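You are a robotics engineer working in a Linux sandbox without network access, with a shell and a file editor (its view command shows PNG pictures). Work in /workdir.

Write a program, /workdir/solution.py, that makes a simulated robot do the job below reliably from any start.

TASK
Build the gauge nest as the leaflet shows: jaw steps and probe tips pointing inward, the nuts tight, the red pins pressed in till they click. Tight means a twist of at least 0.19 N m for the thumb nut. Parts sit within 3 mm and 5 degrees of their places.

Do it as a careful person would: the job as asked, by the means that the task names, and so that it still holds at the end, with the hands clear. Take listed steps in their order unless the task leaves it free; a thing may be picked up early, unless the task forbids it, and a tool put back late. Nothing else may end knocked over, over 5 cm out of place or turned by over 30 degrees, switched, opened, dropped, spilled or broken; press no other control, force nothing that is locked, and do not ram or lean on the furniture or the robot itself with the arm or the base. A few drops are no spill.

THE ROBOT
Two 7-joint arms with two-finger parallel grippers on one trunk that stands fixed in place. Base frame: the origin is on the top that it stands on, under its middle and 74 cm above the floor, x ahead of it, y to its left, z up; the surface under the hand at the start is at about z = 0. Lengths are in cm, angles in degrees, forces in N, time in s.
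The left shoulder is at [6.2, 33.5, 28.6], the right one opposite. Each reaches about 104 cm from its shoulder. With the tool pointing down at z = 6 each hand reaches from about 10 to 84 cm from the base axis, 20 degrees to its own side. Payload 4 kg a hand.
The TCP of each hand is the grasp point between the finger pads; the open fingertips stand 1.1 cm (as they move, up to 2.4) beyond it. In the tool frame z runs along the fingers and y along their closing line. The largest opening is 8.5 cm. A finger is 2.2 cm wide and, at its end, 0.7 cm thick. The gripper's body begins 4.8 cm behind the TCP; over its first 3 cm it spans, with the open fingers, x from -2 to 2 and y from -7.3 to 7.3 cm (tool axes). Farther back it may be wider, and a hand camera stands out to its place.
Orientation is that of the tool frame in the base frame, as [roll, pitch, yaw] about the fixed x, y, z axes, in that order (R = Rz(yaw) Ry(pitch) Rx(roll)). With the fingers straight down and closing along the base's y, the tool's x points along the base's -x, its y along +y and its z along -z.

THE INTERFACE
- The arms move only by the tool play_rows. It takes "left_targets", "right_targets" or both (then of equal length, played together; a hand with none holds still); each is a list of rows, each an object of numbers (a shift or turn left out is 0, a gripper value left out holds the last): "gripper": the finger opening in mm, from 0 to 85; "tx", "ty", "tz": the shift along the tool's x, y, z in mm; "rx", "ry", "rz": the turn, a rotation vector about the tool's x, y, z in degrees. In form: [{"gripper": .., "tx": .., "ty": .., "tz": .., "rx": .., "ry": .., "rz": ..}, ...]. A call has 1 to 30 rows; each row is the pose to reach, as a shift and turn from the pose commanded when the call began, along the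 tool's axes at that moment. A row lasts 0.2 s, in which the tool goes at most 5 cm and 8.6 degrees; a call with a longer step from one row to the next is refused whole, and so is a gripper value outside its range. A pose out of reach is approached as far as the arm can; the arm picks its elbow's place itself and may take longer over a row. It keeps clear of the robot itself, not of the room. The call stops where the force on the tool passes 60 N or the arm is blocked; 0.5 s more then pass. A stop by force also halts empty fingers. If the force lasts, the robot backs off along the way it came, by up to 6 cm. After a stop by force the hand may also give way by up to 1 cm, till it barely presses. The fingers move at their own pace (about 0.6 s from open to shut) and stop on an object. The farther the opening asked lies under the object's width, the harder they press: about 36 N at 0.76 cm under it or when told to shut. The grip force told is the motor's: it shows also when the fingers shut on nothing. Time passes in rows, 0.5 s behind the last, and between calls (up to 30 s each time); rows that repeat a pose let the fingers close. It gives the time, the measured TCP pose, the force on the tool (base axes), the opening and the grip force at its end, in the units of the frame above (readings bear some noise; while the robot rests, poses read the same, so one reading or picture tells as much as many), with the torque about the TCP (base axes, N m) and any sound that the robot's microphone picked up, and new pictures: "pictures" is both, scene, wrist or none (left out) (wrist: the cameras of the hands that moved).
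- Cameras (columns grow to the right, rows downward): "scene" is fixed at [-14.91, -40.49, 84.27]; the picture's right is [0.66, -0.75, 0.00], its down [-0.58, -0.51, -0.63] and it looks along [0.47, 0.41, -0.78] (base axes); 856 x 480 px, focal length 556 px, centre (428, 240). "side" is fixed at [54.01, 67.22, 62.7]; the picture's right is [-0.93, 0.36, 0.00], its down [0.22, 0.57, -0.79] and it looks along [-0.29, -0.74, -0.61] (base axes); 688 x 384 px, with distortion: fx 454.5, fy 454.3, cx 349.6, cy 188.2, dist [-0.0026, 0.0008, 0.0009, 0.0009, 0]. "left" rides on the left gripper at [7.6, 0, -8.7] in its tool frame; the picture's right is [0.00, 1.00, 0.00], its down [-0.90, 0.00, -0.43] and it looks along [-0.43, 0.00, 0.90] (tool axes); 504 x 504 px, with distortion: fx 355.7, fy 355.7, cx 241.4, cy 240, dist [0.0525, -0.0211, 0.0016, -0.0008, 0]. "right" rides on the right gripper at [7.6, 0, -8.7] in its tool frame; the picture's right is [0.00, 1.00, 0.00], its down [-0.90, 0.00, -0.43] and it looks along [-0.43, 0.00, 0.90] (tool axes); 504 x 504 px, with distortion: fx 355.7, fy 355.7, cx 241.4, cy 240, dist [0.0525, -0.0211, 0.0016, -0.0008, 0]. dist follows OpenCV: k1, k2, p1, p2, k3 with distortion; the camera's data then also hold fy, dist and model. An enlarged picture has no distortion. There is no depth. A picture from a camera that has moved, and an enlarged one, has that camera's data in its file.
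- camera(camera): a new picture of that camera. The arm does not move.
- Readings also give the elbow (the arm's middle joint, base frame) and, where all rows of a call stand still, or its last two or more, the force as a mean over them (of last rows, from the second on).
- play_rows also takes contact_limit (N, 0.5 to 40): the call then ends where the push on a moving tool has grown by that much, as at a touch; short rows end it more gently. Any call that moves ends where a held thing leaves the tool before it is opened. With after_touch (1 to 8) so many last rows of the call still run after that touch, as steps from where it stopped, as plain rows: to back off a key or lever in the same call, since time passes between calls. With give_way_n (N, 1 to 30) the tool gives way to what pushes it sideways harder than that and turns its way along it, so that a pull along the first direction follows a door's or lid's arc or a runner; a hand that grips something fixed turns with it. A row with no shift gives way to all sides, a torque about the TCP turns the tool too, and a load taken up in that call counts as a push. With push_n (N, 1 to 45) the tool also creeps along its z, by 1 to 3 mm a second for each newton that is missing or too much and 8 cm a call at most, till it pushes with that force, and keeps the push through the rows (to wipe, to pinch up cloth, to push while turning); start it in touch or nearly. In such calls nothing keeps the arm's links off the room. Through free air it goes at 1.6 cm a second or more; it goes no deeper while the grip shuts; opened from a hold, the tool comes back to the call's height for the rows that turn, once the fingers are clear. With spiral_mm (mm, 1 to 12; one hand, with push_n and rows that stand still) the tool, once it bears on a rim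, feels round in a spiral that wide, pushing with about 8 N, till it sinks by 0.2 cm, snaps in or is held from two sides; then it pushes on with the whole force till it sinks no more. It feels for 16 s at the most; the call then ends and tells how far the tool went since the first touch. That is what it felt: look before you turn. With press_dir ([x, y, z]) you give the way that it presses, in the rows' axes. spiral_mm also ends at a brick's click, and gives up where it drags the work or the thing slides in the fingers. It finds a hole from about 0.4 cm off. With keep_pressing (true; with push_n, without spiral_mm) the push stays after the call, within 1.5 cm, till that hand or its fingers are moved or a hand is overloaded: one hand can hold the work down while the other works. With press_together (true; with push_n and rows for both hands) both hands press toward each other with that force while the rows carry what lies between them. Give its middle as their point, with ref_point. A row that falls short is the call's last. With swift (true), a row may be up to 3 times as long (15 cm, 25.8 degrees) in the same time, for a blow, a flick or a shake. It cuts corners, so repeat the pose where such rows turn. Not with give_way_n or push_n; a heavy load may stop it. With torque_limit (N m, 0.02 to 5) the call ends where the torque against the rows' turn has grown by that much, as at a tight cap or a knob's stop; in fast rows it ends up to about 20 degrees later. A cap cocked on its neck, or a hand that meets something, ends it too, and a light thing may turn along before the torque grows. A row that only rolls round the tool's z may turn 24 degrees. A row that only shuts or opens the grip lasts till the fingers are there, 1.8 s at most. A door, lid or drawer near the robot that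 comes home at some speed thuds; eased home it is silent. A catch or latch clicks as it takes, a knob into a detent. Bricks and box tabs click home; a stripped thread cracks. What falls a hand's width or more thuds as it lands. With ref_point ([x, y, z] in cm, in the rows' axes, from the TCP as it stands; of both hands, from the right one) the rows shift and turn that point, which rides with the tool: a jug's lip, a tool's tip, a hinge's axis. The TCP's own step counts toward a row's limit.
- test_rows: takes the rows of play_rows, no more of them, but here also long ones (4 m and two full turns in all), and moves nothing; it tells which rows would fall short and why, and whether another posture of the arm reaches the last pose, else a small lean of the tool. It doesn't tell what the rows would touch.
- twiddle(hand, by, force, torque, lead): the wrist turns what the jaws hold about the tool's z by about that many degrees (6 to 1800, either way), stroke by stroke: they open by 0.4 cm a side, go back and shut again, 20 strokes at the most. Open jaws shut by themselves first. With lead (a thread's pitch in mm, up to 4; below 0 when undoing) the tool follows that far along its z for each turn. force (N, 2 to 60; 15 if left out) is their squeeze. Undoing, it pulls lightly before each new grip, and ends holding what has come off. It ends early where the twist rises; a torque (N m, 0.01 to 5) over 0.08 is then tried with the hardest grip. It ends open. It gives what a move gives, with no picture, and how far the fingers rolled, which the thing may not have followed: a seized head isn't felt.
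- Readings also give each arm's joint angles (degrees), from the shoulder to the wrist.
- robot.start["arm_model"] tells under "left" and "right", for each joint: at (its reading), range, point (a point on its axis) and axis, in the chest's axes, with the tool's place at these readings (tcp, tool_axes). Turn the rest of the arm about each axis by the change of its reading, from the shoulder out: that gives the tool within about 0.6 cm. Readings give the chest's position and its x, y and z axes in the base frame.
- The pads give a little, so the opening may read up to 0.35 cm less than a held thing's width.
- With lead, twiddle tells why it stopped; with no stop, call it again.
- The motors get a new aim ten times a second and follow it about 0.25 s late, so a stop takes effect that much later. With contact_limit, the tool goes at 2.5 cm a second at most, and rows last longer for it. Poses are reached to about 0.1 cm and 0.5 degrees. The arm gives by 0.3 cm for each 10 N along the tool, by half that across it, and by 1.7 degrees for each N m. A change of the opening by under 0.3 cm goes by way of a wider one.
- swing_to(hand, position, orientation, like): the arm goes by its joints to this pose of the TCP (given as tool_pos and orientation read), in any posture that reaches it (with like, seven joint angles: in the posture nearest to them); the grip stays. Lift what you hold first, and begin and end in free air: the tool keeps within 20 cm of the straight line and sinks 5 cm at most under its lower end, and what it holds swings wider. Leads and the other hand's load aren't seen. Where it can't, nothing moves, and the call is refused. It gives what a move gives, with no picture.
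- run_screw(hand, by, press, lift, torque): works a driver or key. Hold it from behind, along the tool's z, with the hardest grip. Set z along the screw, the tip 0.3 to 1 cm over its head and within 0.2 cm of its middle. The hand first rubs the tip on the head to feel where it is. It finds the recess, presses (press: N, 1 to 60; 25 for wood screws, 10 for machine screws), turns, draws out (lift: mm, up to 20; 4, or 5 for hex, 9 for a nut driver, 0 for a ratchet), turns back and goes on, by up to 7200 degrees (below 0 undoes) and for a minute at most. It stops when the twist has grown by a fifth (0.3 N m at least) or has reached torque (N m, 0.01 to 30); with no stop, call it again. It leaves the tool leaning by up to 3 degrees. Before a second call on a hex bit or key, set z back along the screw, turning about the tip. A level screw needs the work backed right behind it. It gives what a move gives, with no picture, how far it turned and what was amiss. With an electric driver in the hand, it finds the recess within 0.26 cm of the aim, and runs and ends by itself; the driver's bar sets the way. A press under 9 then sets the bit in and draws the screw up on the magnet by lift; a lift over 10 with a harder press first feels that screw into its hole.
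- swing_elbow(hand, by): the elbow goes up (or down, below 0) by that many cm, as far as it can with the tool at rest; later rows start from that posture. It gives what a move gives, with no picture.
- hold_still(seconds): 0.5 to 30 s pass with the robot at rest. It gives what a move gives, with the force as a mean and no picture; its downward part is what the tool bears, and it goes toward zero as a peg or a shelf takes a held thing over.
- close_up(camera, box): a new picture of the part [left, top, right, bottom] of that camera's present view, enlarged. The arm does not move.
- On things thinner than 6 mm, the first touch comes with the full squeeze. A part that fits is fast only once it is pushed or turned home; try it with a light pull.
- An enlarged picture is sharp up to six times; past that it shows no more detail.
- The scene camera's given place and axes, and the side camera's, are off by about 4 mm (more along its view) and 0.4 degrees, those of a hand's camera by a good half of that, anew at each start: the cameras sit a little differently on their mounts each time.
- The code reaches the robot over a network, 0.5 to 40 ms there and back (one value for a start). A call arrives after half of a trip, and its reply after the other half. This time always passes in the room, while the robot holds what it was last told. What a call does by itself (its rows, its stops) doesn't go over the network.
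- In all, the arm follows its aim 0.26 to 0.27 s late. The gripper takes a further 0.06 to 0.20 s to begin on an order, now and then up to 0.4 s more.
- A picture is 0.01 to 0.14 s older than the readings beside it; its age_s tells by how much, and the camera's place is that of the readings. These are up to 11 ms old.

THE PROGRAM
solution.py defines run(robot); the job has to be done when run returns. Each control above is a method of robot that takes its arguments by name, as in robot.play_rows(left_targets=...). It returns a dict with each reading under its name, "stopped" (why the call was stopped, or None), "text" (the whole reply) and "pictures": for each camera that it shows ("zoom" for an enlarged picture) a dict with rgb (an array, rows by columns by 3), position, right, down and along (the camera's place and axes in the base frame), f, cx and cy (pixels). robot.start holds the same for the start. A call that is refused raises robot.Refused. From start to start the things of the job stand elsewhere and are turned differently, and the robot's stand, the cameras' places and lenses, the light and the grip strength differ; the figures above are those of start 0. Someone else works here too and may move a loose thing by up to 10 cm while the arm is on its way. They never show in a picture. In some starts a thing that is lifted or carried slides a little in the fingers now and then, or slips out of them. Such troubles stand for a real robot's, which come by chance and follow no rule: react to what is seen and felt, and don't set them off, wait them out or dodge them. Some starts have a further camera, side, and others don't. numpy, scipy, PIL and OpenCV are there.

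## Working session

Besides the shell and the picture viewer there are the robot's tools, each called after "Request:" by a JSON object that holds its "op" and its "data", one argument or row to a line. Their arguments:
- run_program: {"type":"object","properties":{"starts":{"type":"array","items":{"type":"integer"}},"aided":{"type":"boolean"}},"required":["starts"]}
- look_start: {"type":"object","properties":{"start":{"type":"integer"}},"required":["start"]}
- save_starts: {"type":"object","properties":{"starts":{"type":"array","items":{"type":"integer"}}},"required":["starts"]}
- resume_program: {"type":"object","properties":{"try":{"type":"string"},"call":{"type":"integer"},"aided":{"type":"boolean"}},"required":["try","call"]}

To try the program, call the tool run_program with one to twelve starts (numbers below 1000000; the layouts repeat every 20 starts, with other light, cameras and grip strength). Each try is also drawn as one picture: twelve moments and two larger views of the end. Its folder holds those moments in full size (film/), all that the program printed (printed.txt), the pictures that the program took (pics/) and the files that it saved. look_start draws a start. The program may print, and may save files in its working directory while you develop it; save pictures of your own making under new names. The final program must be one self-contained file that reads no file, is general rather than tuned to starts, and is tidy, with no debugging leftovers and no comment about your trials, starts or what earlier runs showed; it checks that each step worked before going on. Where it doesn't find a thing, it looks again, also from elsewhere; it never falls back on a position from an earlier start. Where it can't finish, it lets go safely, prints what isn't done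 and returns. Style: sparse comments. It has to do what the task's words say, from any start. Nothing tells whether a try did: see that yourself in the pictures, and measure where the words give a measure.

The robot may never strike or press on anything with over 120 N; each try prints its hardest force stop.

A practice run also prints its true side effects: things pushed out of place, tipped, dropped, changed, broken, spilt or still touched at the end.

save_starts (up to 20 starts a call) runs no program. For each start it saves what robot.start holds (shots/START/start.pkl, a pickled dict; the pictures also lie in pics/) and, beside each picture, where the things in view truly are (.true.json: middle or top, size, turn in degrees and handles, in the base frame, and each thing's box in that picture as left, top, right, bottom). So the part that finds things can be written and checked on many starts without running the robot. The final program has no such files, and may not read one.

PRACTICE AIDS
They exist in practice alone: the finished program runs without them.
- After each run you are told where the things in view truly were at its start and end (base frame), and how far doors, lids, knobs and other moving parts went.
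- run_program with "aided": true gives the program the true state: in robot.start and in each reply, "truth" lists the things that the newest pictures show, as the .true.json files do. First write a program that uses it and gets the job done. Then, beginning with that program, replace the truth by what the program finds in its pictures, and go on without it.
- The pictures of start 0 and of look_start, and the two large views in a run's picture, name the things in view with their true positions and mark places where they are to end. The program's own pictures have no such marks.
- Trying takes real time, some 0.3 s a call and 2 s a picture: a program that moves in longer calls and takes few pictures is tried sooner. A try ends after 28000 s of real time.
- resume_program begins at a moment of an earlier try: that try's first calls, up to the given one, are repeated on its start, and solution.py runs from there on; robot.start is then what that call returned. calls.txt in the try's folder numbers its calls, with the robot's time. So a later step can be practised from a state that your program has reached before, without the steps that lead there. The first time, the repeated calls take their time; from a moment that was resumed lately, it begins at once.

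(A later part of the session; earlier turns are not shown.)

```bash
cd /workdir; cat src/a_geom.py src/b_models.py
```

```text
"""Builds the gauge nest: cone, jaws, thumb nuts, probes, locking pins.

Lengths are in cm and angles in degrees. A pose is a 4x4 matrix.
"""
import collections
import contextlib
import functools
import itertools
import math

import cv2
import numpy as np
from scipy import ndimage
from scipy.spatial import cKDTree
from scipy.spatial.transform import Rotation

X, Y, Z = np.eye(3)


# ---------------------------------------------------------------- poses

def unit(v):
    v = np.asarray(v, float)
    return v / (np.linalg.norm(v, axis=-1, keepdims=True) + 1e-12)


def rot(axis, angle):
    x, y, z = unit(axis)
    k = np.array([[0, -z, y], [z, 0, -x], [-y, x, 0]])
    a = math.radians(angle)
    return np.eye(3) + math.sin(a) * k + (1 - math.cos(a)) * k @ k


def pose(p=(0, 0, 0), R=None):
    T = np.eye(4)
    T[:3, 3] = p
    if R is not None:
        T[:3, :3] = R
    return T


def turn(axis, angle):
    return pose(R=rot(axis, angle))


def inv(T):
    return pose(-T[:3, :3].T @ T[:3, 3], T[:3, :3].T)


def apply(T, P):
    return np.asarray(P, float) @ T[:3, :3].T + T[:3, 3]


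def shifted(T, d):
    return pose(T[:3, 3] + d, T[:3, :3])


def nudge(v):
    """Pose of a shift v[:3] and a rotation vector v[3:] in radians."""
    return pose(v[:3], Rotation.from_rotvec(v[3:]).as_matrix())


def rotvec(R):
    return Rotation.from_matrix(R).as_rotvec(degrees=True)


def angle_between(a, b):
    return math.degrees(math.acos(np.clip(unit(a) @ unit(b), -1, 1)))


def align(a, b):
    """The smallest rotation that takes direction a to direction b."""
    axis = np.cross(unit(a), unit(b))
    if np.linalg.norm(axis) < 1e-6:
        axis = np.cross(a, X if abs(unit(a)[0]) < 0.9 else Y)
    return rot(axis, angle_between(a, b))


def heading(v):
    return math.degrees(math.atan2(v[1], v[0]))


def polar(r, angle, z=0.0):
    return np.array([r * math.cos(math.radians(angle)), r * math.sin(math.radians(angle)), z])


def wrap(a):
    return (a + 180) % 360 - 180


def norm(v):
    return float(np.linalg.norm(v))


def apart(A, B):
    """Distance and angle between two poses."""
    return norm(A[:3, 3] - B[:3, 3]), norm(rotvec(A[:3, :3].T @ B[:3, :3]))


def close(A, B, distance, angle):
    return bool(np.all(np.less(apart(A, B), (distance, angle))))


# ---------------------------------------------------------------- solids

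class Shape:
    """A union of convex pieces, with the edges that show in a picture."""

    def __init__(self, step=0.25):
        self.step = step
        self.pieces, self.tints, self.hulls, self.cones = [], [], [], []
        self.points, self.tangents = np.zeros((0, 3)), np.zeros((0, 3))
        self.marks = []

    def _piece(self, normals, anchors, corners, tint, T):
        n = unit(normals) @ T[:3, :3].T
        self.pieces.append((n, np.sum(n * apply(T, anchors), 1)))
        self.hulls.append(apply(T, corners))
        self.tints.append(tint)
        self.centres = np.array([h.mean(0) for h in self.hulls])
        self.radii = np.array([np.linalg.norm(h - c, axis=1).max() for h, c in zip(self.hulls, self.centres)])
        self.reach = float((np.linalg.norm(self.centres, axis=1) + self.radii).max())

    def _edge(self, P, tangents, T, flat):
        """A flat edge shows without a corner, as the rim of a hole or an inlay does."""
        self.marks += range(len(self.points), len(self.points) + len(P) * flat)
        self.points = np.vstack([self.points, apply(T, P)])
        self.tangents = np.vstack([self.tangents, unit(tangents) @ T[:3, :3].T])

    def _count(self, length, least):
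        return max(least, int(length / self.step))

    def line(self, a, b, T=np.eye(4), flat=False):
        a, b = np.asarray(a, float), np.asarray(b, float)
        n = self._count(norm(b - a), 1)
        self._edge(a + np.outer((np.arange(n) + 0.5) / n, b - a), np.tile(b - a, (n, 1)), T, flat)
        return self

    def ring(self, r, z, T=np.eye(4), flat=False):
        n = min(self._count(6.3 * r, 12), 120)
        a = np.arange(n) * 2 * math.pi / n
        c, s = np.cos(a), np.sin(a)
        self._edge(np.c_[r * c, r * s, np.full(n, z)], np.c_[-s, c, 0 * a], T, flat)
        return self

    def prism(self, x0, x1, section, tint, T=np.eye(4), edges=True):
        """A convex (y, z) section drawn out along x."""
        s = np.array(section, float)
        d = np.roll(s, -1, 0) - s
        n = np.c_[d[:, 1], -d[:, 0]]
        n *= np.sign(np.sum(n * (s - s.mean(0)), 1))[:, None]
        a, b = np.c_[np.full(len(s), x0), s], np.c_[np.full(len(s), x1), s]
        self._piece(np.vstack([np.c_[np.zeros(len(s)), n], -X, X]), np.vstack([a, a[0], b[0]]),
                    np.vstack([a, b]), tint, T)
        for i in range(len(s) if edges else 0):
            self.line(a[i], b[i], T).line(a[i - 1], a[i], T).line(b[i - 1], b[i], T)
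        return self

    def box(self, x, y, z, tint, T=np.eye(4), edges=True):
        return self.prism(*x, [(y[0], z[0]), (y[1], z[0]), (y[1], z[1]), (y[0], z[1])], tint, T, edges)

    def lathe(self, profile, tint, T=np.eye(4), edges=True, sides=20):
        """A convex (radius, z) profile turned about z."""
        a = np.arange(sides) * 2 * math.pi / sides
        out = np.c_[np.cos(a), np.sin(a), 0 * a]
        normals, anchors = [[-Z, Z]], [[Z * profile[0][1], Z * profile[-1][1]]]
        for (r0, z0), (r1, z1) in zip(profile, profile[1:]):
            normals.append(out * (z1 - z0) + Z * (r0 - r1))
            anchors.append(out * r0 + Z * z0)
            if edges:
                self.cones.append((T, r0, z0, r1, z1, self._count(z1 - z0, 1)))
        self._piece(np.vstack(normals), np.vstack(anchors), np.vstack([out * r + Z * z for r, z in profile]), tint, T)
        for r, z in profile if edges else ():
            self.ring(r, z, T)
        return self

    def outline(self, eye):
        """Points on all edges and contours, with their tangents, for a camera at eye."""
        P, D = [self.points], [self.tangents]
        for T, r0, z0, r1, z1, n in self.cones:
            e = apply(inv(T), eye)
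            c = (r0 + (r1 - r0) * (e[2] - z0) / (z1 - z0)) / (math.hypot(e[0], e[1]) + 1e-9)
            for side in (-1, 1):
                a = heading(e) + side * math.degrees(math.acos(np.clip(c, -1, 1)))
                p0, p1 = apply(T, [polar(r0, a, z0), polar(r1, a, z1)])
                P.append(p0 + np.outer((np.arange(n) + 0.5) / n, p1 - p0))
                D.append(np.tile(unit(p1 - p0) * (abs(c) < 0.97), (n, 1)))
        return np.vstack(P), np.vstack(D)

    def cast(self, eye, rays):
        """Distance, piece and normal of the first hit along each unit ray."""
        far = np.full(len(rays), np.inf)
        piece, normal = np.full(len(rays), -1), np.zeros((len(rays), 3))
        to = self.centres - eye
        near = np.sum(to * to, 1) - (rays @ to.T) ** 2 < self.radii ** 2 * 1.1
        for k in np.flatnonzero(near.any(0)):
            n, d = self.pieces[k]
            i = np.flatnonzero(near[:, k])
            rate = rays[i] @ n.T + 1e-12
            t = (d - n @ eye) / rate
            ins = np.where(rate < 0, t, -np.inf)
            enter = ins.max(1)
            hit = (enter < np.where(rate > 0, t, np.inf).min(1)) & (enter > 0) & (enter < far[i])
            far[i[hit]], piece[i[hit]], normal[i[hit]] = enter[hit], k, n[ins.argmax(1)[hit]]
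        return far, piece, normal

    def seen(self, eye):
        """The edge points that show to a camera at eye, a small step across each, and the tints on both sides."""
        P, along = self.outline(eye)
        far = np.linalg.norm(P - eye, axis=1)
        side = np.cross(unit(P - eye), along)
        ok = np.linalg.norm(side, axis=1) > 0.3
        side = 0.025 * unit(side)
        hit, piece, normal = (a.reshape(2, len(P), *a.shape[1:])
                              for a in self.cast(eye, unit(np.vstack([P + side, P - side]) - eye)))
        hit, tint = np.minimum(hit, 1e3), np.array(self.tints + [-1])[piece]
        sharp = (abs(hit[0] - hit[1]) > 0.3) | (np.sum(normal[0] * normal[1], 1) < 0.85) | (tint[0] != tint[1])
        sharp[self.marks] = True
        ok &= sharp & (hit.max(0) > far - 0.12) & (hit.min(0) < far + 0.3)
        return P[ok], side[ok], tint[:, ok]

    def bounds(self):
        corners = np.vstack(self.hulls)
        return np.array([corners.min(0), corners.max(0)])

    def skin(self):
        """Points spread over the edges and the round sides."""
        return np.vstack([self.points] + [self.outline(polar(99, a))[0][len(self.points)::2] for a in (0, 45, 90, 135)])

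    def gaps(self, P, slack, limit):
        """For each nearby piece, its least distance from the points less their slack."""
        out = []
        near = np.linalg.norm(P[:, None] - self.centres, axis=2) - slack[:, None] < self.radii + limit
        for k in np.flatnonzero(near.any(0)):
            n, d = self.pieces[k]
            out.append(((P[near[:, k]] @ n.T - d).max(1) - slack[near[:, k]]).min())
        return out


# ---------------------------------------------------------------- the kit

MAT, DISC, METAL, DARK, RED, GOLD, BLUE, CAP, ANY = range(9)
PLATE_TOP, PLATE_RADIUS, STUD_RADIUS = 1.2, 12.2, 6.41
JAW_HOLE = -1.03


def plate_shape():
    s = Shape(0.3).lathe([(PLATE_RADIUS, 0), (PLATE_RADIUS, PLATE_TOP)], DISC, edges=False, sides=48)
    s.ring(PLATE_RADIUS - 0.03, PLATE_TOP, flat=True)
    s.lathe([(0.59, PLATE_TOP), (0.59, 3.0), (0.46, 3.17)], METAL)
    s.box((-11.3, -9.7), (-2.8, 2.8), (1.1, PLATE_TOP + 0.01), ANY, edges=False)
    for side in (-1, 1):
        s.box((-1.25, 1.25), (11.5, 14.7), (0, 0.5), METAL, turn(Z, 90 + 90 * side), edges=False)
    for angle in (0, 120, 240):
        T = turn(Z, angle)
        for x0, x1 in ((5.57, 6.35), (8.92, 9.4), (9.93, 11.66)):
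            s.box((x0, x1), (-1.03, 0.91), (PLATE_TOP, 2.88), DARK, T)
            for k, outer in ((-1, 1.03), (1, 0.91)):
                wall = [(0.635, 2.88), (outer, 2.88), (outer, 3.78), (0.8, 3.78), (0.635, 3.53)]
                s.prism(x0, x1, [(k * y, z) for y, z in wall], DARK, T)
        s.lathe([(0.61, PLATE_TOP), (0.61, 4.1)], DARK, T @ pose([11.07, 1.25, 0]))
        T = turn(Z, angle + 60)
        for k in (-1, 1):
            rail = [(1.05, PLATE_TOP), (1.49, PLATE_TOP), (1.49, 1.8), (1.19, 1.8), (1.05, 1.55)]
            s.prism(3.61, 7.8, [(k * y, z) for y, z in rail], DARK, T)
        s.lathe([(0.285, PLATE_TOP), (0.285, 4.15), (0.2, 4.3)], METAL, T @ pose([STUD_RADIUS, 0, 0]))
    return s


def cone_shape():
    s = Shape(0.2).lathe([(2.7, 0), (2.7, 2.55), (1.32, 3.6)], BLUE, sides=32)
    return s.lathe([(1.3, 3.6), (1.3, 5.05), (1.15, 5.2)], BLUE)


def jaw_shape():
    """The step is at the +x end."""
    s = Shape(0.15).box((-2.4, 1.28), (-0.98, 0.98), (0, 1.8), METAL)
    s.box((1.28, 2.36), (-0.98, 0.98), (0, 1.0), METAL)
    for z, y in ((0, -0.63), (1.8, 0.63)):
        s.ring(0.38, z, pose([JAW_HOLE, 0, 0]), flat=True).line((1.35, y, 1.0), (2.3, y, 1.0), flat=True)
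    seam = [(1.28, -0.98, 0.95), (1.28, -0.98, 0), (1.28, 0.98, 0), (1.28, 0.98, 0.95)]
    for a, b in zip(seam, seam[1:]):
        s.line(a, b, flat=True)
    return s


def nut_shape():
    s = Shape(0.12).lathe([(0.73, 0), (0.73, 0.65)], GOLD).lathe([(1.21, 0.65), (1.21, 1.72)], GOLD)
    return s.ring(0.37, 1.72, flat=True).ring(0.37, 0, flat=True)


def probe_shape():
    """The red tip is at the +z end."""
    s = Shape(0.15).lathe([(0.4, -4.4), (0.55, -4.2), (0.56, -3.23)], CAP)
    s.lathe([(0.6, -3.23), (0.6, 3.16)], METAL).lathe([(0.835, -1.32), (0.835, -0.93)], METAL)
    return s.lathe([(0.335, 3.16), (0.29, 3.85)], DARK).lathe([(0.19, 3.85), (0.19, 4.22), (0.06, 4.33)], RED)


def pin_shape():
    s = Shape(0.1).lathe([(0.18, 0), (0.27, 0.12), (0.27, 1.35)], METAL)
    return s.lathe([(1.1, 1.35), (1.1, 1.69)], RED).lathe([(0.745, 1.69), (0.745, 2.87), (0.62, 3.0)], RED)


def stand_shape():
    s = Shape(0.4).box((-6.2, 6.2), (-1.8, 1.8), (0, 0.6), DARK)
    for x in (-4, 0, 4):
        s.lathe([(0.85, 0.6), (0.85, 2.5)], DARK, pose([x, 0, 0]))
    return s


def rest_shape():
    s = Shape(0.5).box((-5.5, 5.5), (-6.2, 6.2), (0, 0.8), DARK)
    for y in (-2.2, 2.2):
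        s.box((-4.9, 4.9), (y - 0.45, y + 0.45), (0.8, 2.5), DARK, edges=False)
    return s


def leaflet_shape():
    """An easel whose front foot lies along x, leaning back toward +y."""
    s = Shape(1.0).prism(-21, 21, [(0, 0), (0.3, 0), (1.1, 1.6), (0.8, 1.6)], METAL)
    s.prism(-21, 21, [(0.8, 1.6), (1.1, 1.6), (13.6, 26.5), (13.3, 26.5)], ANY)
    return s.prism(-21, 21, [(0.3, 0), (19.3, 0), (19.3, 0.3), (13.6, 26.5)], ANY, edges=False)


SHAPES = dict(plate=plate_shape(), cone=cone_shape(), jaw=jaw_shape(), nut=nut_shape(), probe=probe_shape(),
              pin=pin_shape(), stand=stand_shape(), rest=rest_shape(), leaflet=leaflet_shape())


Seat = collections.namedtuple('Seat', 'kind index')
COUNT = dict(cone=1, jaw=3, nut=3, probe=3, pin=3, stand=1, rest=1)
PARTS = ('cone', 'jaw', 'nut', 'probe', 'pin')
ROUND = ('cone', 'nut', 'probe', 'pin')
SEATS = [Seat(kind, i) for kind in PARTS for i in range(COUNT[kind])]
# Height above its seat at which a part first meets the plate's fittings, and up to which it counts as put on.
ENTRY = dict(cone=2.0, jaw=3.1, nut=1.3, probe=1.15, pin=1.35)
SETTLED = dict(cone=0.25, jaw=0.25, nut=1.07, probe=0.17, pin=0.95)
# The directions in each thing that can point up when it rests, the usual one first.
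RESTS = dict(cone=[Z, X, unit([1, 0, -0.56]), -Z], jaw=[Z, Y, -Y, -Z, X], nut=[Z, unit([1, 0, 0.74]), X, -Z],
             probe=[unit([1, 0, -0.055])], pin=[Z, unit([1, 0, -0.29]), unit([1, 0, 0.65]), -Z], stand=[Z], rest=[Z])


def seat_pose(seat):
    """A part's place on the plate."""
    cradle, stud = turn(Z, 120 * seat.index), turn(Z, 120 * seat.index + 60) @ pose([STUD_RADIUS, 0, PLATE_TOP])
    return dict(cone=pose([0, 0, PLATE_TOP]), jaw=stud @ turn(Z, 180) @ pose([-JAW_HOLE, 0, 0]),
                nut=stud @ pose([0, 0, 1.8]), probe=cradle @ pose([8.535, 0, 3.48]) @ turn(Y, -90),
                pin=cradle @ pose([11.07, 1.25, 2.78]))[seat.kind]


class Thing:
    def __init__(self, kind, T, shape=None):
        self.kind, self.T, self.shape = kind, T, shape or SHAPES[kind]
        self.views, self.score, self.seat, self.fast, self.setbacks, self.moves = [], 0.0, None, False, 0, 0
        self.centre, self.size = self.shape.bounds.mean(0), np.ptp(self.shape.bounds, axis=0).max() / 2

    @property
    def middle(self):
        return apply(self.T, self.centre)


def gaps(P, slack, things):
    """For each thing near the points, its pieces' distances from them."""
    out, slack = [], np.zeros(len(P)) + slack
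    for thing in things:
        local = apply(inv(thing.T), P)
        near = np.linalg.norm(local, axis=1) - slack < thing.shape.reach + 1.5
        if near.any():
            out.append(thing.shape.gaps(local[near], slack[near], 1.5))
    return [np.array(g) for g in out if g]


def least(found):
    return min((g.min() for g in found), default=1.5)


# ---------------------------------------------------------------- the robot's body

def fingertip(opening):
    """How far the fingers reach beyond the TCP."""
    return math.sqrt(5.7 ** 2 - (opening / 2 - 0.6) ** 2) - 3.28


@functools.lru_cache(None)
def hand_shape(opening):
    h, tip = opening / 2, fingertip(opening)
    s = Shape(0.4)
    for k in (-1, 1):
        for x, section in ((1.1, [(h, tip), (h + 0.75, tip), (h + 0.75, tip - 3.8), (h, tip - 3.8)]),
                           (0.7, [(h, tip - 0.65), (h + 1.42, tip - 0.65), (h + 1.42, tip - 4), (h, tip - 4)])):
            s.prism(-x, x, [(k * y, z) for y, z in section], ANY)
    s.step = 1.0
    for k in (-1, 1):
        for x, section in ((1.4, [(h + 0.1, tip - 3.9), (h + 1.5, tip - 3.9), (h + 3.2, tip - 4.8),
                                  (h + 3.2, tip - 5.8), (h + 0.1, tip - 5.8)]),
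                           (2.0, [(h + 0.1, tip - 5.2), (h + 3.2, tip - 5.4), (7.3, -8.5), (0.6, -9.5)])):
            s.prism(-x, x, [(k * y, z) for y, z in section], ANY)
    s.box((-2, 2), (-4.3, 4.3), (-10, -4.8), ANY).box((-5.5, -3.2), (-2, 2), (-12.5, -8.4), ANY)
    s.box((-3.8, 3.8), (-3.8, 3.8), (-17, -8), ANY).box((3.8, 8.3), (-4.7, 4.7), (-17, -14), ANY)
    for y in (-1.4, 1.4):
        corners = [(6.3, y, -9.3), (8.8, y, -8.2), (10.2, y, -10.7), (7.5, y, -11.9)]
        for i in range(4):
            s.line(corners[i - 1], corners[i])
    return s


def rod(shape, a, b, radius):
    a, b = np.asarray(a, float), np.asarray(b, float)
    return shape.lathe([(radius, 0), (radius, norm(b - a))], ANY, pose(a, align(Z, b - a)), edges=False, sides=12)


def mast_shape():
    s = rod(rod(Shape(), (0, 0, 0), (0, 0, 8), 4.7), (0, 0, 8), (-32, 0, 90), 2.4)
    return s.box((-13.5, 7.5), (-3, 3), (7.5, 11), ANY, edges=False)
```

```bash
cd /workdir; cat src/d_arm.py src/e_scene.py
```

```text
# ---------------------------------------------------------------- arms

UPPER_ARM, FOREARM, WRIST = 42.1, 31.4, 30.95
DOWN = np.diag([-1.0, 1.0, -1.0])
LENS, SIGHT = np.array([7.6, 0, -8.7]), unit([-0.43, 0, 0.9])


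class Trouble(Exception):
    """A step went wrong; looking again and retrying may mend it."""


class Defeat(Exception):
    """The job cannot be finished."""


class Link:
    """The robot with its latest readings."""

    def __init__(self, robot):
        self.robot, self.reply, self.clicked = robot, robot.start, False

    def call(self, control, **arguments):
        try:
            reply = getattr(self.robot, control)(**arguments)
        except self.robot.Refused as refusal:
            raise Trouble(f'{control} was refused: {refusal}')
        if 'left_tool_pos' in reply:
            self.reply = reply
        self.clicked |= 'snap' in reply['text'] or 'click' in reply['text']
        return reply


class Arm:
    def __init__(self, link, name):
        self.link, self.name, self.side = link, name, 1 if name == 'left' else -1
        self.shoulder = np.array([6, 33 * self.side, 28.6])
        self.column = Thing('robot', np.eye(4), rod(Shape(), self.shoulder * [1, 1, 0], self.shoulder + 5 * Z, 4.9))
        self.aim, self.lens, self.mount, self.mat, self.nest = self.tool, None, np.eye(4), None, None
        self.held, self.hold, self.width = None, None, 0.0
        self.home = self.facing((32, 53, 34), -60, 10) if self.side > 0 else self.facing((34, -38, 46), 0, 10)

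    def reading(self, key):
        return np.array(self.link.reply[f'{self.name}_{key}'], float)

    @property
    def tool(self):
        return pose(self.reading('tool_pos'), Rotation.from_euler('xyz', self.reading('orientation'), True).as_matrix())

    @property
    def joints(self):
        return self.reading('joint angles')

    @property
    def opening(self):
        return float(np.clip(self.reading('gripper_width'), 0, 8.5))

    @property
    def parked(self):
        return np.allclose(self.aim, self.home)

    def facing(self, p, roll, tilt):
        """A downward tool pose at p. At roll 0 the camera is on the far side; tilt turns it to look straight down."""
        return pose(p, rot(Z, heading(p - self.shoulder) + 180 + roll) @ DOWN @ rot(Y, tilt))

    def solve(self, T):
        """Joint angles with the elbow up for a tool pose, or None."""
        w = T[:3, 3] - WRIST * T[:3, 2] - self.shoulder
        d, azimuth = norm(w), heading(w)
        if not 26.8 < d < 72 or abs(azimuth) > 135:
            return None
        elbow = 180 - math.degrees(math.acos((UPPER_ARM ** 2 + FOREARM ** 2 - d * d) / (2 * UPPER_ARM * FOREARM)))
        lift = angle_between(w, Z) - math.degrees(math.acos((UPPER_ARM ** 2 + d * d - FOREARM ** 2) / (2 * UPPER_ARM * d)))
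        M = (rot(Z, azimuth) @ rot(Y, lift + elbow)).T @ T[:3, :3] @ rot(Z, 180)
        a, b, c = heading(M[:, 2]), angle_between(M[:, 2], Z), heading([-M[2, 0], M[2, 1]])
        if abs(a) > 90:
            a, b, c = wrap(a + 180), -b, wrap(c + 180)
        if abs(b) > 110 or abs(c) > 160 or lift < -20:
            return None
        return np.array([-self.side * azimuth, lift, 0, elbow, self.side * a, b, self.side * c])

    def forward(self, q):
        """Elbow, wrist and tool pose for joint angles."""
        R = rot(Z, -self.side * q[0]) @ rot(Y, q[1])
        elbow = self.shoulder + UPPER_ARM * R[:, 2]
        R = R @ rot(Z, self.side * q[2]) @ rot(Y, q[3])
        wrist = elbow + FOREARM * R[:, 2]
        R = R @ rot(Z, self.side * q[4]) @ rot(Y, q[5]) @ rot(Z, self.side * q[6] + 180)
        return elbow, wrist, pose(wrist + WRIST * R[:, 2], R)

    def limbs(self, q, radii, end):
        """Upper arm, forearm and wrist as rods, up to a place on the tool's axis."""
        elbow, wrist, tool = self.forward(q)
        joints, links = [self.shoulder, elbow, wrist, apply(tool, end * Z)], Shape()
        for a, b, radius in zip(joints, joints[1:], radii):
            rod(links, a, b, radius)
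        return Thing('robot', np.eye(4), links)

    def body(self):
        hand = Thing('robot', self.tool, hand_shape(round(self.opening, 1)))
        return [self.limbs(self.joints, (6, 5.5, 4.5), -16), hand, self.column]

    def envelope(self, q, opening):
        """Points of the hand and arm, each with the room that it needs around it."""
        elbow, wrist, tool = self.forward(q)
        hand = hand_shape(round(opening, 1)).points
        joints = [(self.shoulder + elbow) / 2, elbow, wrist, apply(tool, [0, 0, -19])]
        spine = np.vstack([np.linspace(a, b, 7) for a, b in zip(joints, joints[1:])])
        slack = np.clip(0.1 * (fingertip(opening) - hand[:, 2] - 1.5), 0, 0.8)
        return np.vstack([apply(tool, hand), spine]), np.r_[slack, np.full(len(spine), 5.5)]

    def moved(self, reply, target):
        """Books a finished move, and notices a lost load."""
        self.aim = self.tool if reply['stopped'] or target is None else target
        if self.held and (self.opening < self.width - 0.6 or 'left the' in (reply['stopped'] or '')):
            raise Trouble(f'the {self.held.kind} slipped out')
        return reply

    def play(self, rows, target, **options):
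        return self.moved(self.link.call('play_rows', **{f'{self.name}_targets': rows}, **options), target)

    def rows(self, poses):
        steps = [inv(self.aim) @ T for T in poses]
        values = [np.r_[10 * D[:3, 3], rotvec(D[:3, :3])].round(4).tolist() for D in steps]
        return [dict(zip(('tx', 'ty', 'tz', 'rx', 'ry', 'rz'), row)) for row in values]

    def line(self, T, step=3.0, **options):
        """A straight move. True if it got there."""
        D = inv(self.aim) @ T
        shift, spin = D[:3, 3], np.radians(rotvec(D[:3, :3]))
        n = int(np.clip(math.ceil(max(norm(shift) / step, norm(spin) / 0.12)), 1, 30))
        reply = self.play(self.rows([self.aim @ nudge(np.r_[shift, spin] * (k + 1) / n) for k in range(n)]), T, **options)
        if norm(self.tool[:3, 3] - T[:3, 3]) > 0.6:
            self.aim = self.tool
            return False
        return not reply['stopped']

    def rise(self, height, step=3.0):
        return self.line(shifted(self.aim, height * Z), step)

    def swing(self, T):
        orientation = Rotation.from_matrix(T[:3, :3]).as_euler('xyz', True)
        reply = self.link.call('swing_to', hand=self.name, position=T[:3, 3].tolist(),
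                               orientation=orientation.tolist(), like=self.solve(T).tolist())
        if self.moved(reply, T)['stopped'] or norm(self.tool[:3, 3] - T[:3, 3]) > 1:
            self.aim = self.tool
            raise Trouble(f'the {self.name} arm did not get through')

    def fingers(self, opening):
        self.play([{'gripper': float(np.clip(10 * opening, 0, 85))}], self.aim)

    def push(self, force, count=8, shift=np.zeros(3), **options):
        """Presses straight down, standing still or wiping along the shift."""
        rows = self.rows([shifted(self.aim, shift * (k + 1) / count) for k in range(count)])
        return self.play(rows, None, push_n=force, press_dir=(-self.aim[2, :3]).tolist(), **options)


# ---------------------------------------------------------------- what lies where

GOOD = 0.4


def resting(kind, R, xy, floor):
    """The pose with orientation R whose middle is over xy and whose lowest point is on the floor."""
    corners = np.vstack(SHAPES[kind].hulls) @ R.T
    middle = (corners.min(0) + corners.max(0)) / 2
    return pose([xy[0] - middle[0], xy[1] - middle[1], floor - corners[:, 2].min()], R)


def rest_of(kind, T):
    """Index of the nearest resting attitude, and the rotation that brings T into it."""
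    up = T[2, :3]
    spin = rot(Z, heading(up)) if kind in ROUND else np.eye(3)
    i = int(np.argmax([up @ spin @ u for u in RESTS[kind]]))
    return i, align(T[:3, :3] @ spin @ RESTS[kind][i], Z)


def nearest(kind, T, like):
    """The pose that puts a part where T does and is turned most like the other pose."""
    return pose(T[:3, 3], align(like[:3, 2], T[:3, 2]) @ like[:3, :3]) if kind in ROUND else T


def lookalikes(kind, T):
    """The poses in which a part fills much the same space as at T."""
    middle = pose(SHAPES[kind].bounds.mean(0))
    turns = [turn(X, a) @ turn(Z, b) for a in (0, 90, 180, 270) for b in (0, 180)] if kind == 'jaw' else [np.eye(4)]
    return [T @ middle @ R @ inv(middle) for R in turns]


def in_hand(part, view, pads, expected):
    """The pose of a held part: near the expected one, unless it has plainly slid or turned between the pads."""
    def ranked(poses, sigma, spans):
        return sorted((fit(part, T, [view], sigma, spans, pads[:3, :3]) for T in poses), key=lambda T: -view.judge(part, T)[2])

    def slides(T, *ranges):
        return [pads @ pose([x, 0, z]) @ turn(Y, a) @ inv(pads) @ T for x, z, a in itertools.product(*ranges)]

    coarse, fine, loose = (0.5, 0.3), (0.3, 0.2, 0.12, 0.08, 0.05), (0.5, 0.02, 0.4, 0.4, 10, 0.4)
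    kept = ranked([expected], (0.2, 0.015, 0.05, 0.5, 2, 0.5), fine)[0]
    _, score, length = view.judge(part, kept)
    if score > 0.78 and norm(kept[:3, 3] - expected[:3, 3]) < 0.2:
        return kept
    poses = ranked(slides(expected, (-0.8, 0, 0.8), (-0.3, 0.4), range(-36, 37, 12)), loose, coarse)[:5]
    poses = ranked([kept] + poses, loose, fine)
    if part.kind == 'jaw':
        others = [P for T in lookalikes(part.kind, poses[0]) for P in slides(T, (-0.4, 0.4), [0], (-10, 0, 10))]
        poses = ranked(poses[:1] + ranked(others, loose, coarse)[:5], loose, fine)
    return poses[0] if view.judge(part, poses[0])[2] > length + 0.1 * abs(length) + 0.3 else kept


class Scene:
    """The things on the table, kept up to date from the views."""

    def __init__(self):
        self.things, self.last_seen = [], {}
        self.plate = self.leaflet = self.table = None

    def of_kind(self, kind):
        return [t for t in self.things if t.kind == kind]

    def loose(self, kind=None):
        return [t for t in self.things if t.seat is None and t.kind in ([kind] if kind else PARTS)]

    def open_seats(self):
        taken = [t.seat for t in self.things]
        return [seat for seat in SEATS if seat not in taken]

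    def floors(self, P, margin):
        r = norm((P - self.plate.T[:3, 3])[:2]) - PLATE_RADIUS
        return [z for z, ok in ((0, r > -margin), (PLATE_TOP, r < margin)) if ok]

    def lay_out(self, views):
        """Finds the table's outline, the plate and the leaflet in a map of where the mat shows."""
        cell, corner = 0.5, np.array([-15.0, -80.0, 0.5])
        P = np.stack(np.meshgrid(np.arange(210), np.arange(320), [0]), -1)[:, :, 0] * cell + corner
        mat, seen = np.zeros(P.shape[:2], np.float32), np.zeros(P.shape[:2], bool)
        for view in views:
            view.render([])
            shown = ~view.hidden(P, None, 6)
            mat, seen = np.maximum(mat, view.likeness(view.project(P))[..., MAT] * shown), seen | shown
        regions, n = ndimage.label(ndimage.binary_opening(mat > 0.5, iterations=2))
        large = np.isin(regions, 1 + np.flatnonzero(np.bincount(regions.ravel())[1:] > 800))
        if not large.any():
            return False
        self.table = cv2.convexHull(P[large][:, :2].astype(np.float32))[:, 0]
        solid = ((1 - 2 * mat) * seen * self.on_table(P, 0)).astype(np.float32)
        x, y = np.meshgrid(*[np.arange(-50, 51) * cell] * 2)

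        def place(weights, yaws):
            found = []
            for yaw in yaws:
                c, s, _ = polar(1, yaw)
                match = cv2.filter2D(solid, -1, weights(c * x + s * y, c * y - s * x).astype(np.float32),
                                     borderType=cv2.BORDER_CONSTANT)
                found.append((match.max(), yaw, P.reshape(-1, 3)[match.argmax()] * [1, 1, 0]))
            _, yaw, at = max(found, key=lambda f: f[0])
            return pose(at, rot(Z, yaw))

        def marks(T):
            shape = SHAPES['plate']
            W = apply(T, shape.centres)
            return sum(view.likeness(view.project(W))[range(len(W)), shape.tints] @ ~view.hidden(W, None) for view in views)

        T = place(lambda a, b: 4.0 * (np.hypot(a, b) < PLATE_RADIUS) - 3.0 * (np.hypot(a, b) < PLATE_RADIUS + 2), [0])
        self.plate = Thing('plate', max((T @ turn(Z, yaw) for yaw in range(0, 360, 2)), key=marks))
        T = place(lambda a, b: 2.0 * (abs(a) < 21) * (abs(b - 3) < 3) - 1.0 * (abs(a) < 24) * (abs(b - 1.5) < 4.5),
                  range(-130, -49, 2))
        self.leaflet = Thing('leaflet', T)
        self.things = [self.plate, self.leaflet]
        for thing in self.things:
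            thing.T = fit(thing, thing.T, views, (1, 1, 0.01, 0.01, 0.01, 3), (1.0, 0.7, 0.5, 0.3))
        return max(view.judge(self.plate, self.plate.T)[1] for view in views) > 0.25

    def place_leaflet(self, views):
        for view in views:
            view.render(self.things)
        poses = [fit(self.leaflet, self.leaflet.T @ pose([x, 0, 0]), views, (2, 2, 0.01, 0.01, 0.01, 3), (1.2, 0.7, 0.4))
                 for x in range(-6, 7, 2)]
        self.leaflet.T = max(poses, key=lambda T: sum(view.judge(self.leaflet, T)[2] for view in views))

    def height_in_seat(self, part, nest, views):
        """How far above its seat a part shows in the views; None if it is not there or sits askew."""
        goal, found = nest @ seat_pose(part.seat), []
        for lift in (0, 0.4, 0.8) if part.kind in ('nut', 'pin') else (0,):
            sigma = (0.05, 0.05, 0.3, 1, 1, 1) if part.kind != 'probe' else (0.2, 0.2, 0.1, 2, 2, 2)
            T = fit(part, shifted(goal, lift * Z), views, sigma, (0.3, 0.2, 0.12, 0.08))
            verdicts = np.array([view.judge(part, T) for view in views])
            found.append((verdicts[:, 2].sum(), verdicts[:, 1].max(), T))
        _, part.score, T = max(found, key=lambda f: f[0])
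        off, goal = apply(T, part.centre) - apply(goal, part.centre), nearest(part.kind, goal, T)
        # The empty rails look somewhat like a jaw.
        shown = part.score > (0.63 if part.kind == 'jaw' else GOOD)
        return off[2] if shown and norm(off[:2]) < 0.25 and apart(T, goal)[1] < 4.5 else None

    def adopt(self, view, kind):
        """Books the parts of a kind that have come to lie in a seat by themselves."""
        for seat in (s for s in self.open_seats() if s.kind == kind):
            part = Thing(kind, view.arm.nest @ seat_pose(seat))
            part.seat, part.fast = seat, kind not in ('nut', 'pin')
            others = [t for t in self.things if t.seat or t.kind != kind or norm(t.middle - part.middle) > 1.5]
            view.render(others)
            if view.judge(part, part.T)[0] > 0.6:
                height = self.height_in_seat(part, view.arm.nest, [view])
                if height is not None and height < SETTLED[kind] and part.score > 0.6:
                    self.things = others + [part]

    def on_table(self, P, margin):
        along = np.roll(self.table, -1, 0) - self.table
        inward = unit(np.c_[-along[:, 1], along[:, 0]])
        return np.all([P[..., :2] @ n > corner @ n + margin for corner, n in zip(self.table, inward)], 0)

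    def footing(self, thing, T):
        """How far a thing at pose T floats over the table and the firm things; below zero it sinks into them."""
        P = apply(T, thing.shape.skin)
        firm = [t for t in self.things if t.seat or t.kind not in PARTS and thing.kind in PARTS]
        return min(P[:, 2].min(), least(gaps(P, 0, [t for t in firm if t is not thing])))

    def propped(self, thing, T):
        """Whether anything but the table or the plate's face is near enough to hold a part at a slant."""
        P = apply(T, thing.shape.skin)
        found = gaps(P + [0, 0, 0.3], 0, [t for t in self.things if t is not thing])
        return len(self.floors(apply(T, thing.centre), thing.size)) > 1 or sum((g < 0.6).sum() for g in found) > (P[:, 2].min() > 0.9)

    def merit(self, thing, T, views):
        """The length of edge that a pose explains, less if it is an unusual one or could not last."""
        attitude, level = rest_of(thing.kind, T)
        odds = 1 - 0.3 * ramp(abs(self.footing(thing, T)), 0.15, 0.8)
        if attitude:
            odds *= 0.92 if any(view.pixels(1, T[:3, 3]) > 20 for view in views) else 0.8
        if norm(rotvec(level)) > 0.5:
            odds *= 0.88 if thing.kind in PARTS and self.propped(thing, T) else 0.6
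        return odds * sum(view.judge(thing, T)[2] for view in views)

    def credible(self, thing, T, view):
        return abs(self.footing(thing, T)) < 1.2 and self.merit(thing, T, [view]) > (4.5 if thing.kind == 'jaw' else 3)

    def refine(self, thing, T, views):
        """The likeliest pose near T: as fitted, settled along the line of sight, or lying flat."""
        spans = (0.3, 0.2, 0.1)
        T = fit(thing, T, views, (1, 1, 0.6, 8, 8, 10), (0.5,) + spans)
        middle, level = apply(T, thing.centre), rest_of(thing.kind, T)[1]
        found, sight = [T], unit(middle - views[-1].eye)
        if abs(self.footing(thing, T)) > 0.15:
            for _ in range(6):
                T = shifted(T, sight * np.clip(self.footing(thing, T), -0.7, 0.7))
            found.append(fit(thing, T, views, (0.5, 0.5, 0.03, 4, 4, 4), spans))
        for floor in self.floors(middle, 1.5):
            flat = resting(thing.kind, level @ T[:3, :3], middle, floor)
            rise = apply(flat, thing.centre)[2] - middle[2]
            flat = shifted(flat, rise * (sight / min(sight[2], -0.3) - Z) * [1, 1, 0])
            found.append(fit(thing, flat, views, (1, 1, 0.005, 0.05, 0.05, 10), spans))
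        return max(found, key=lambda T: self.merit(thing, T, views))

    def follow(self, thing, view):
        """Refits a known thing with a new view. False if it is not there, None if the view does not tell."""
        if view.judge(thing, thing.T)[0] < 0.6:
            return None
        for earlier in (thing.views[-2:], [])[not thing.views:]:
            views = earlier + [view]
            T = self.refine(thing, fit(thing, thing.T, [view], (0.5, 0.5, 0.3, 3, 3, 6), (0.8, 0.4)), views)
            scores = [v.judge(thing, T)[1] for v in views]
            if min(scores) > GOOD and any(self.credible(thing, T, v) for v in views):
                thing.T, thing.views, thing.score = T, views, scores[-1]
                return True
        far = view.pixels(1, thing.middle) < 20
        return None if far and len(thing.views) > 1 and view.judge(thing, thing.T)[1] > 0.7 * GOOD else False

    def locate(self, thing, view, middle):
        """Gives a thing the pose near a point, in any attitude, that suits this and its earlier views best."""
        poses = [fit(thing, T, [view], (1, 1, 1, 15, 15, 15), (0.4, 0.25, 0.15)) for T in view.match(thing.kind, middle, 10)]
        poses.sort(key=lambda T: -view.judge(thing, T)[2])
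        if view.judge(thing, poses[0])[1] < 0.8 * GOOD:
            return False
        poses = lookalikes(thing.kind, poses[0]) + poses[1:4] + [thing.T] * bool(thing.views)
        poses = [self.refine(thing, T, [view]) for T in poses]
        T = max(poses, key=lambda T: self.merit(thing, T, [view]) + max(0, self.merit(thing, T, thing.views[-2:])) / 2)
        shown, score, _ = view.judge(thing, T)
        if shown < 0.6 or score < GOOD or not self.credible(thing, T, view):
            return False
        thing.T, thing.score = T, score
        return True

    def identify(self, view, kinds, middle):
        """The thing of one of the kinds that shows best near a point, or None."""
        things = [thing for kind in kinds for thing in [Thing(kind, np.eye(4))] if self.locate(thing, view, middle)]
        return max(things, key=lambda t: self.merit(t, t.T, [view]), default=None)

    def forget(self, thing):
        self.things.remove(thing)
        self.last_seen[thing.kind] = thing.middle

    def residue(self, view):
        """How badly each pixel suits what is known to be there, at half size."""
        tint = np.where((view.owner < 0) & ~self.on_table(view.at_height(view.grid(), 0.5), 0.5), ANY, view.tint)
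        explained = np.max([view.like[::2, ::2, t] * ndimage.binary_dilation(tint == t) for t in range(ANY)], 0) / 255
        return (1 - explained) * ~ndimage.binary_dilation(tint == ANY, iterations=2)

    def examine(self, thing, view):
        """Refits a thing with a close view, trying all its attitudes afresh. False if it is not there."""
        view.render([t for t in self.things if t is not thing])
        self.locate(thing, view, thing.middle)
        seen = self.follow(thing, view)
        if seen is False:
            self.forget(thing)
        return bool(seen)

    def point_at(self, view, uv):
        return view.at_height(uv, self.floors(view.at_height(uv, 2), 0.01)[-1] + 1.1)

    def blobs(self, view):
        """Patches of unexplained colour, the largest first, each with the kinds that it could be."""
        found = []
        labels, n = ndimage.label(ndimage.binary_opening(self.residue(view) > 0.6, np.ones((2, 2))))
        for k in range(n):
            uv = np.argwhere(labels == k + 1)[:, ::-1] * 2.0
            point = self.point_at(view, uv[np.linalg.norm(uv - uv.mean(0), axis=1).argmin()])
            area = view.likeness(uv).sum(0) * 4 / view.pixels(1, point) ** 2
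            whole = view.inside(uv, 3).all()
            kinds = [kind for kind, likely in (
                ('cone', area[BLUE] > 4), ('nut', area[GOLD] > 0.8), ('pin', area[RED] > 0.8),
                ('probe', area[CAP] > 0.3 and area[GOLD] < 0.8 or area[METAL] > 3), ('jaw', whole and 3 < area[METAL] < 40),
                ('stand', area[DARK] > 20), ('rest', area[DARK] > 30)) if likely]
            found += [(area[ANY], point, kinds)] if kinds else []
        return [f[1:] for f in sorted(found, key=lambda f: -f[0])]

    def scratches(self, view):
        """Places where the plate's face shows edges that do not belong there, as a grey part on it does."""
        uv, _, strength = view.ridges
        uv = uv[view.bare(uv) & (view.read(view.tint, uv) == DISC) & (strength > 0.5)]
        radius = view.pixels(2.5, self.plate.middle)
        for _ in range(5):
            if len(uv) > radius:
                densest = uv[cKDTree(uv).query_ball_point(uv, radius, return_length=True).argmax()]
                near = np.linalg.norm(uv - densest, axis=1) < radius
                yield self.point_at(view, uv[near].mean(0))
                uv = uv[~near]

    def update(self, view, wanted=None):
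        """Checks the known loose things against a view, and explains what else shows in it."""
        view.render(self.things)
        gone = [t for t in self.things if t.kind in COUNT and t.seat is None and self.follow(t, view) is False]
        for thing in gone:
            self.forget(thing)
        view.render(self.things)
        tried = []
        for _ in range(25):
            blob = next((b for b in self.blobs(view) if sum(norm(b[0] - p) < 0.6 for p in tried) < 2), None)
            if blob is None:
                break
            point, kinds = blob
            thing = self.identify(view, kinds, point)
            tried += [point] if thing and self.add(thing, view) else [point, point]
        for point in self.scratches(view) if wanted in ('jaw', 'probe') else ():
            thing = len(self.of_kind(wanted)) < COUNT[wanted] and self.identify(view, [wanted], point)
            if thing and thing.score > 0.6 and view.bare(view.project(view.edges(thing, thing.T)[0])).mean() > 0.35:
                self.add(thing, view)

    def add(self, thing, view):
        """Takes in a newly seen thing, in place of any older entry for it."""
        twins = [t for t in self.of_kind(thing.kind) if norm(t.middle - thing.middle) < max(1.5, 0.4 * thing.size)]
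        if any(t.seat or view in t.views and t.score > thing.score for t in twins):
            return False
        thing.views, thing.setbacks = [view], max((t.setbacks for t in twins), default=0)
        self.things = [t for t in self.things if t not in twins] + [thing]
        view.draw(thing)
        return True
```

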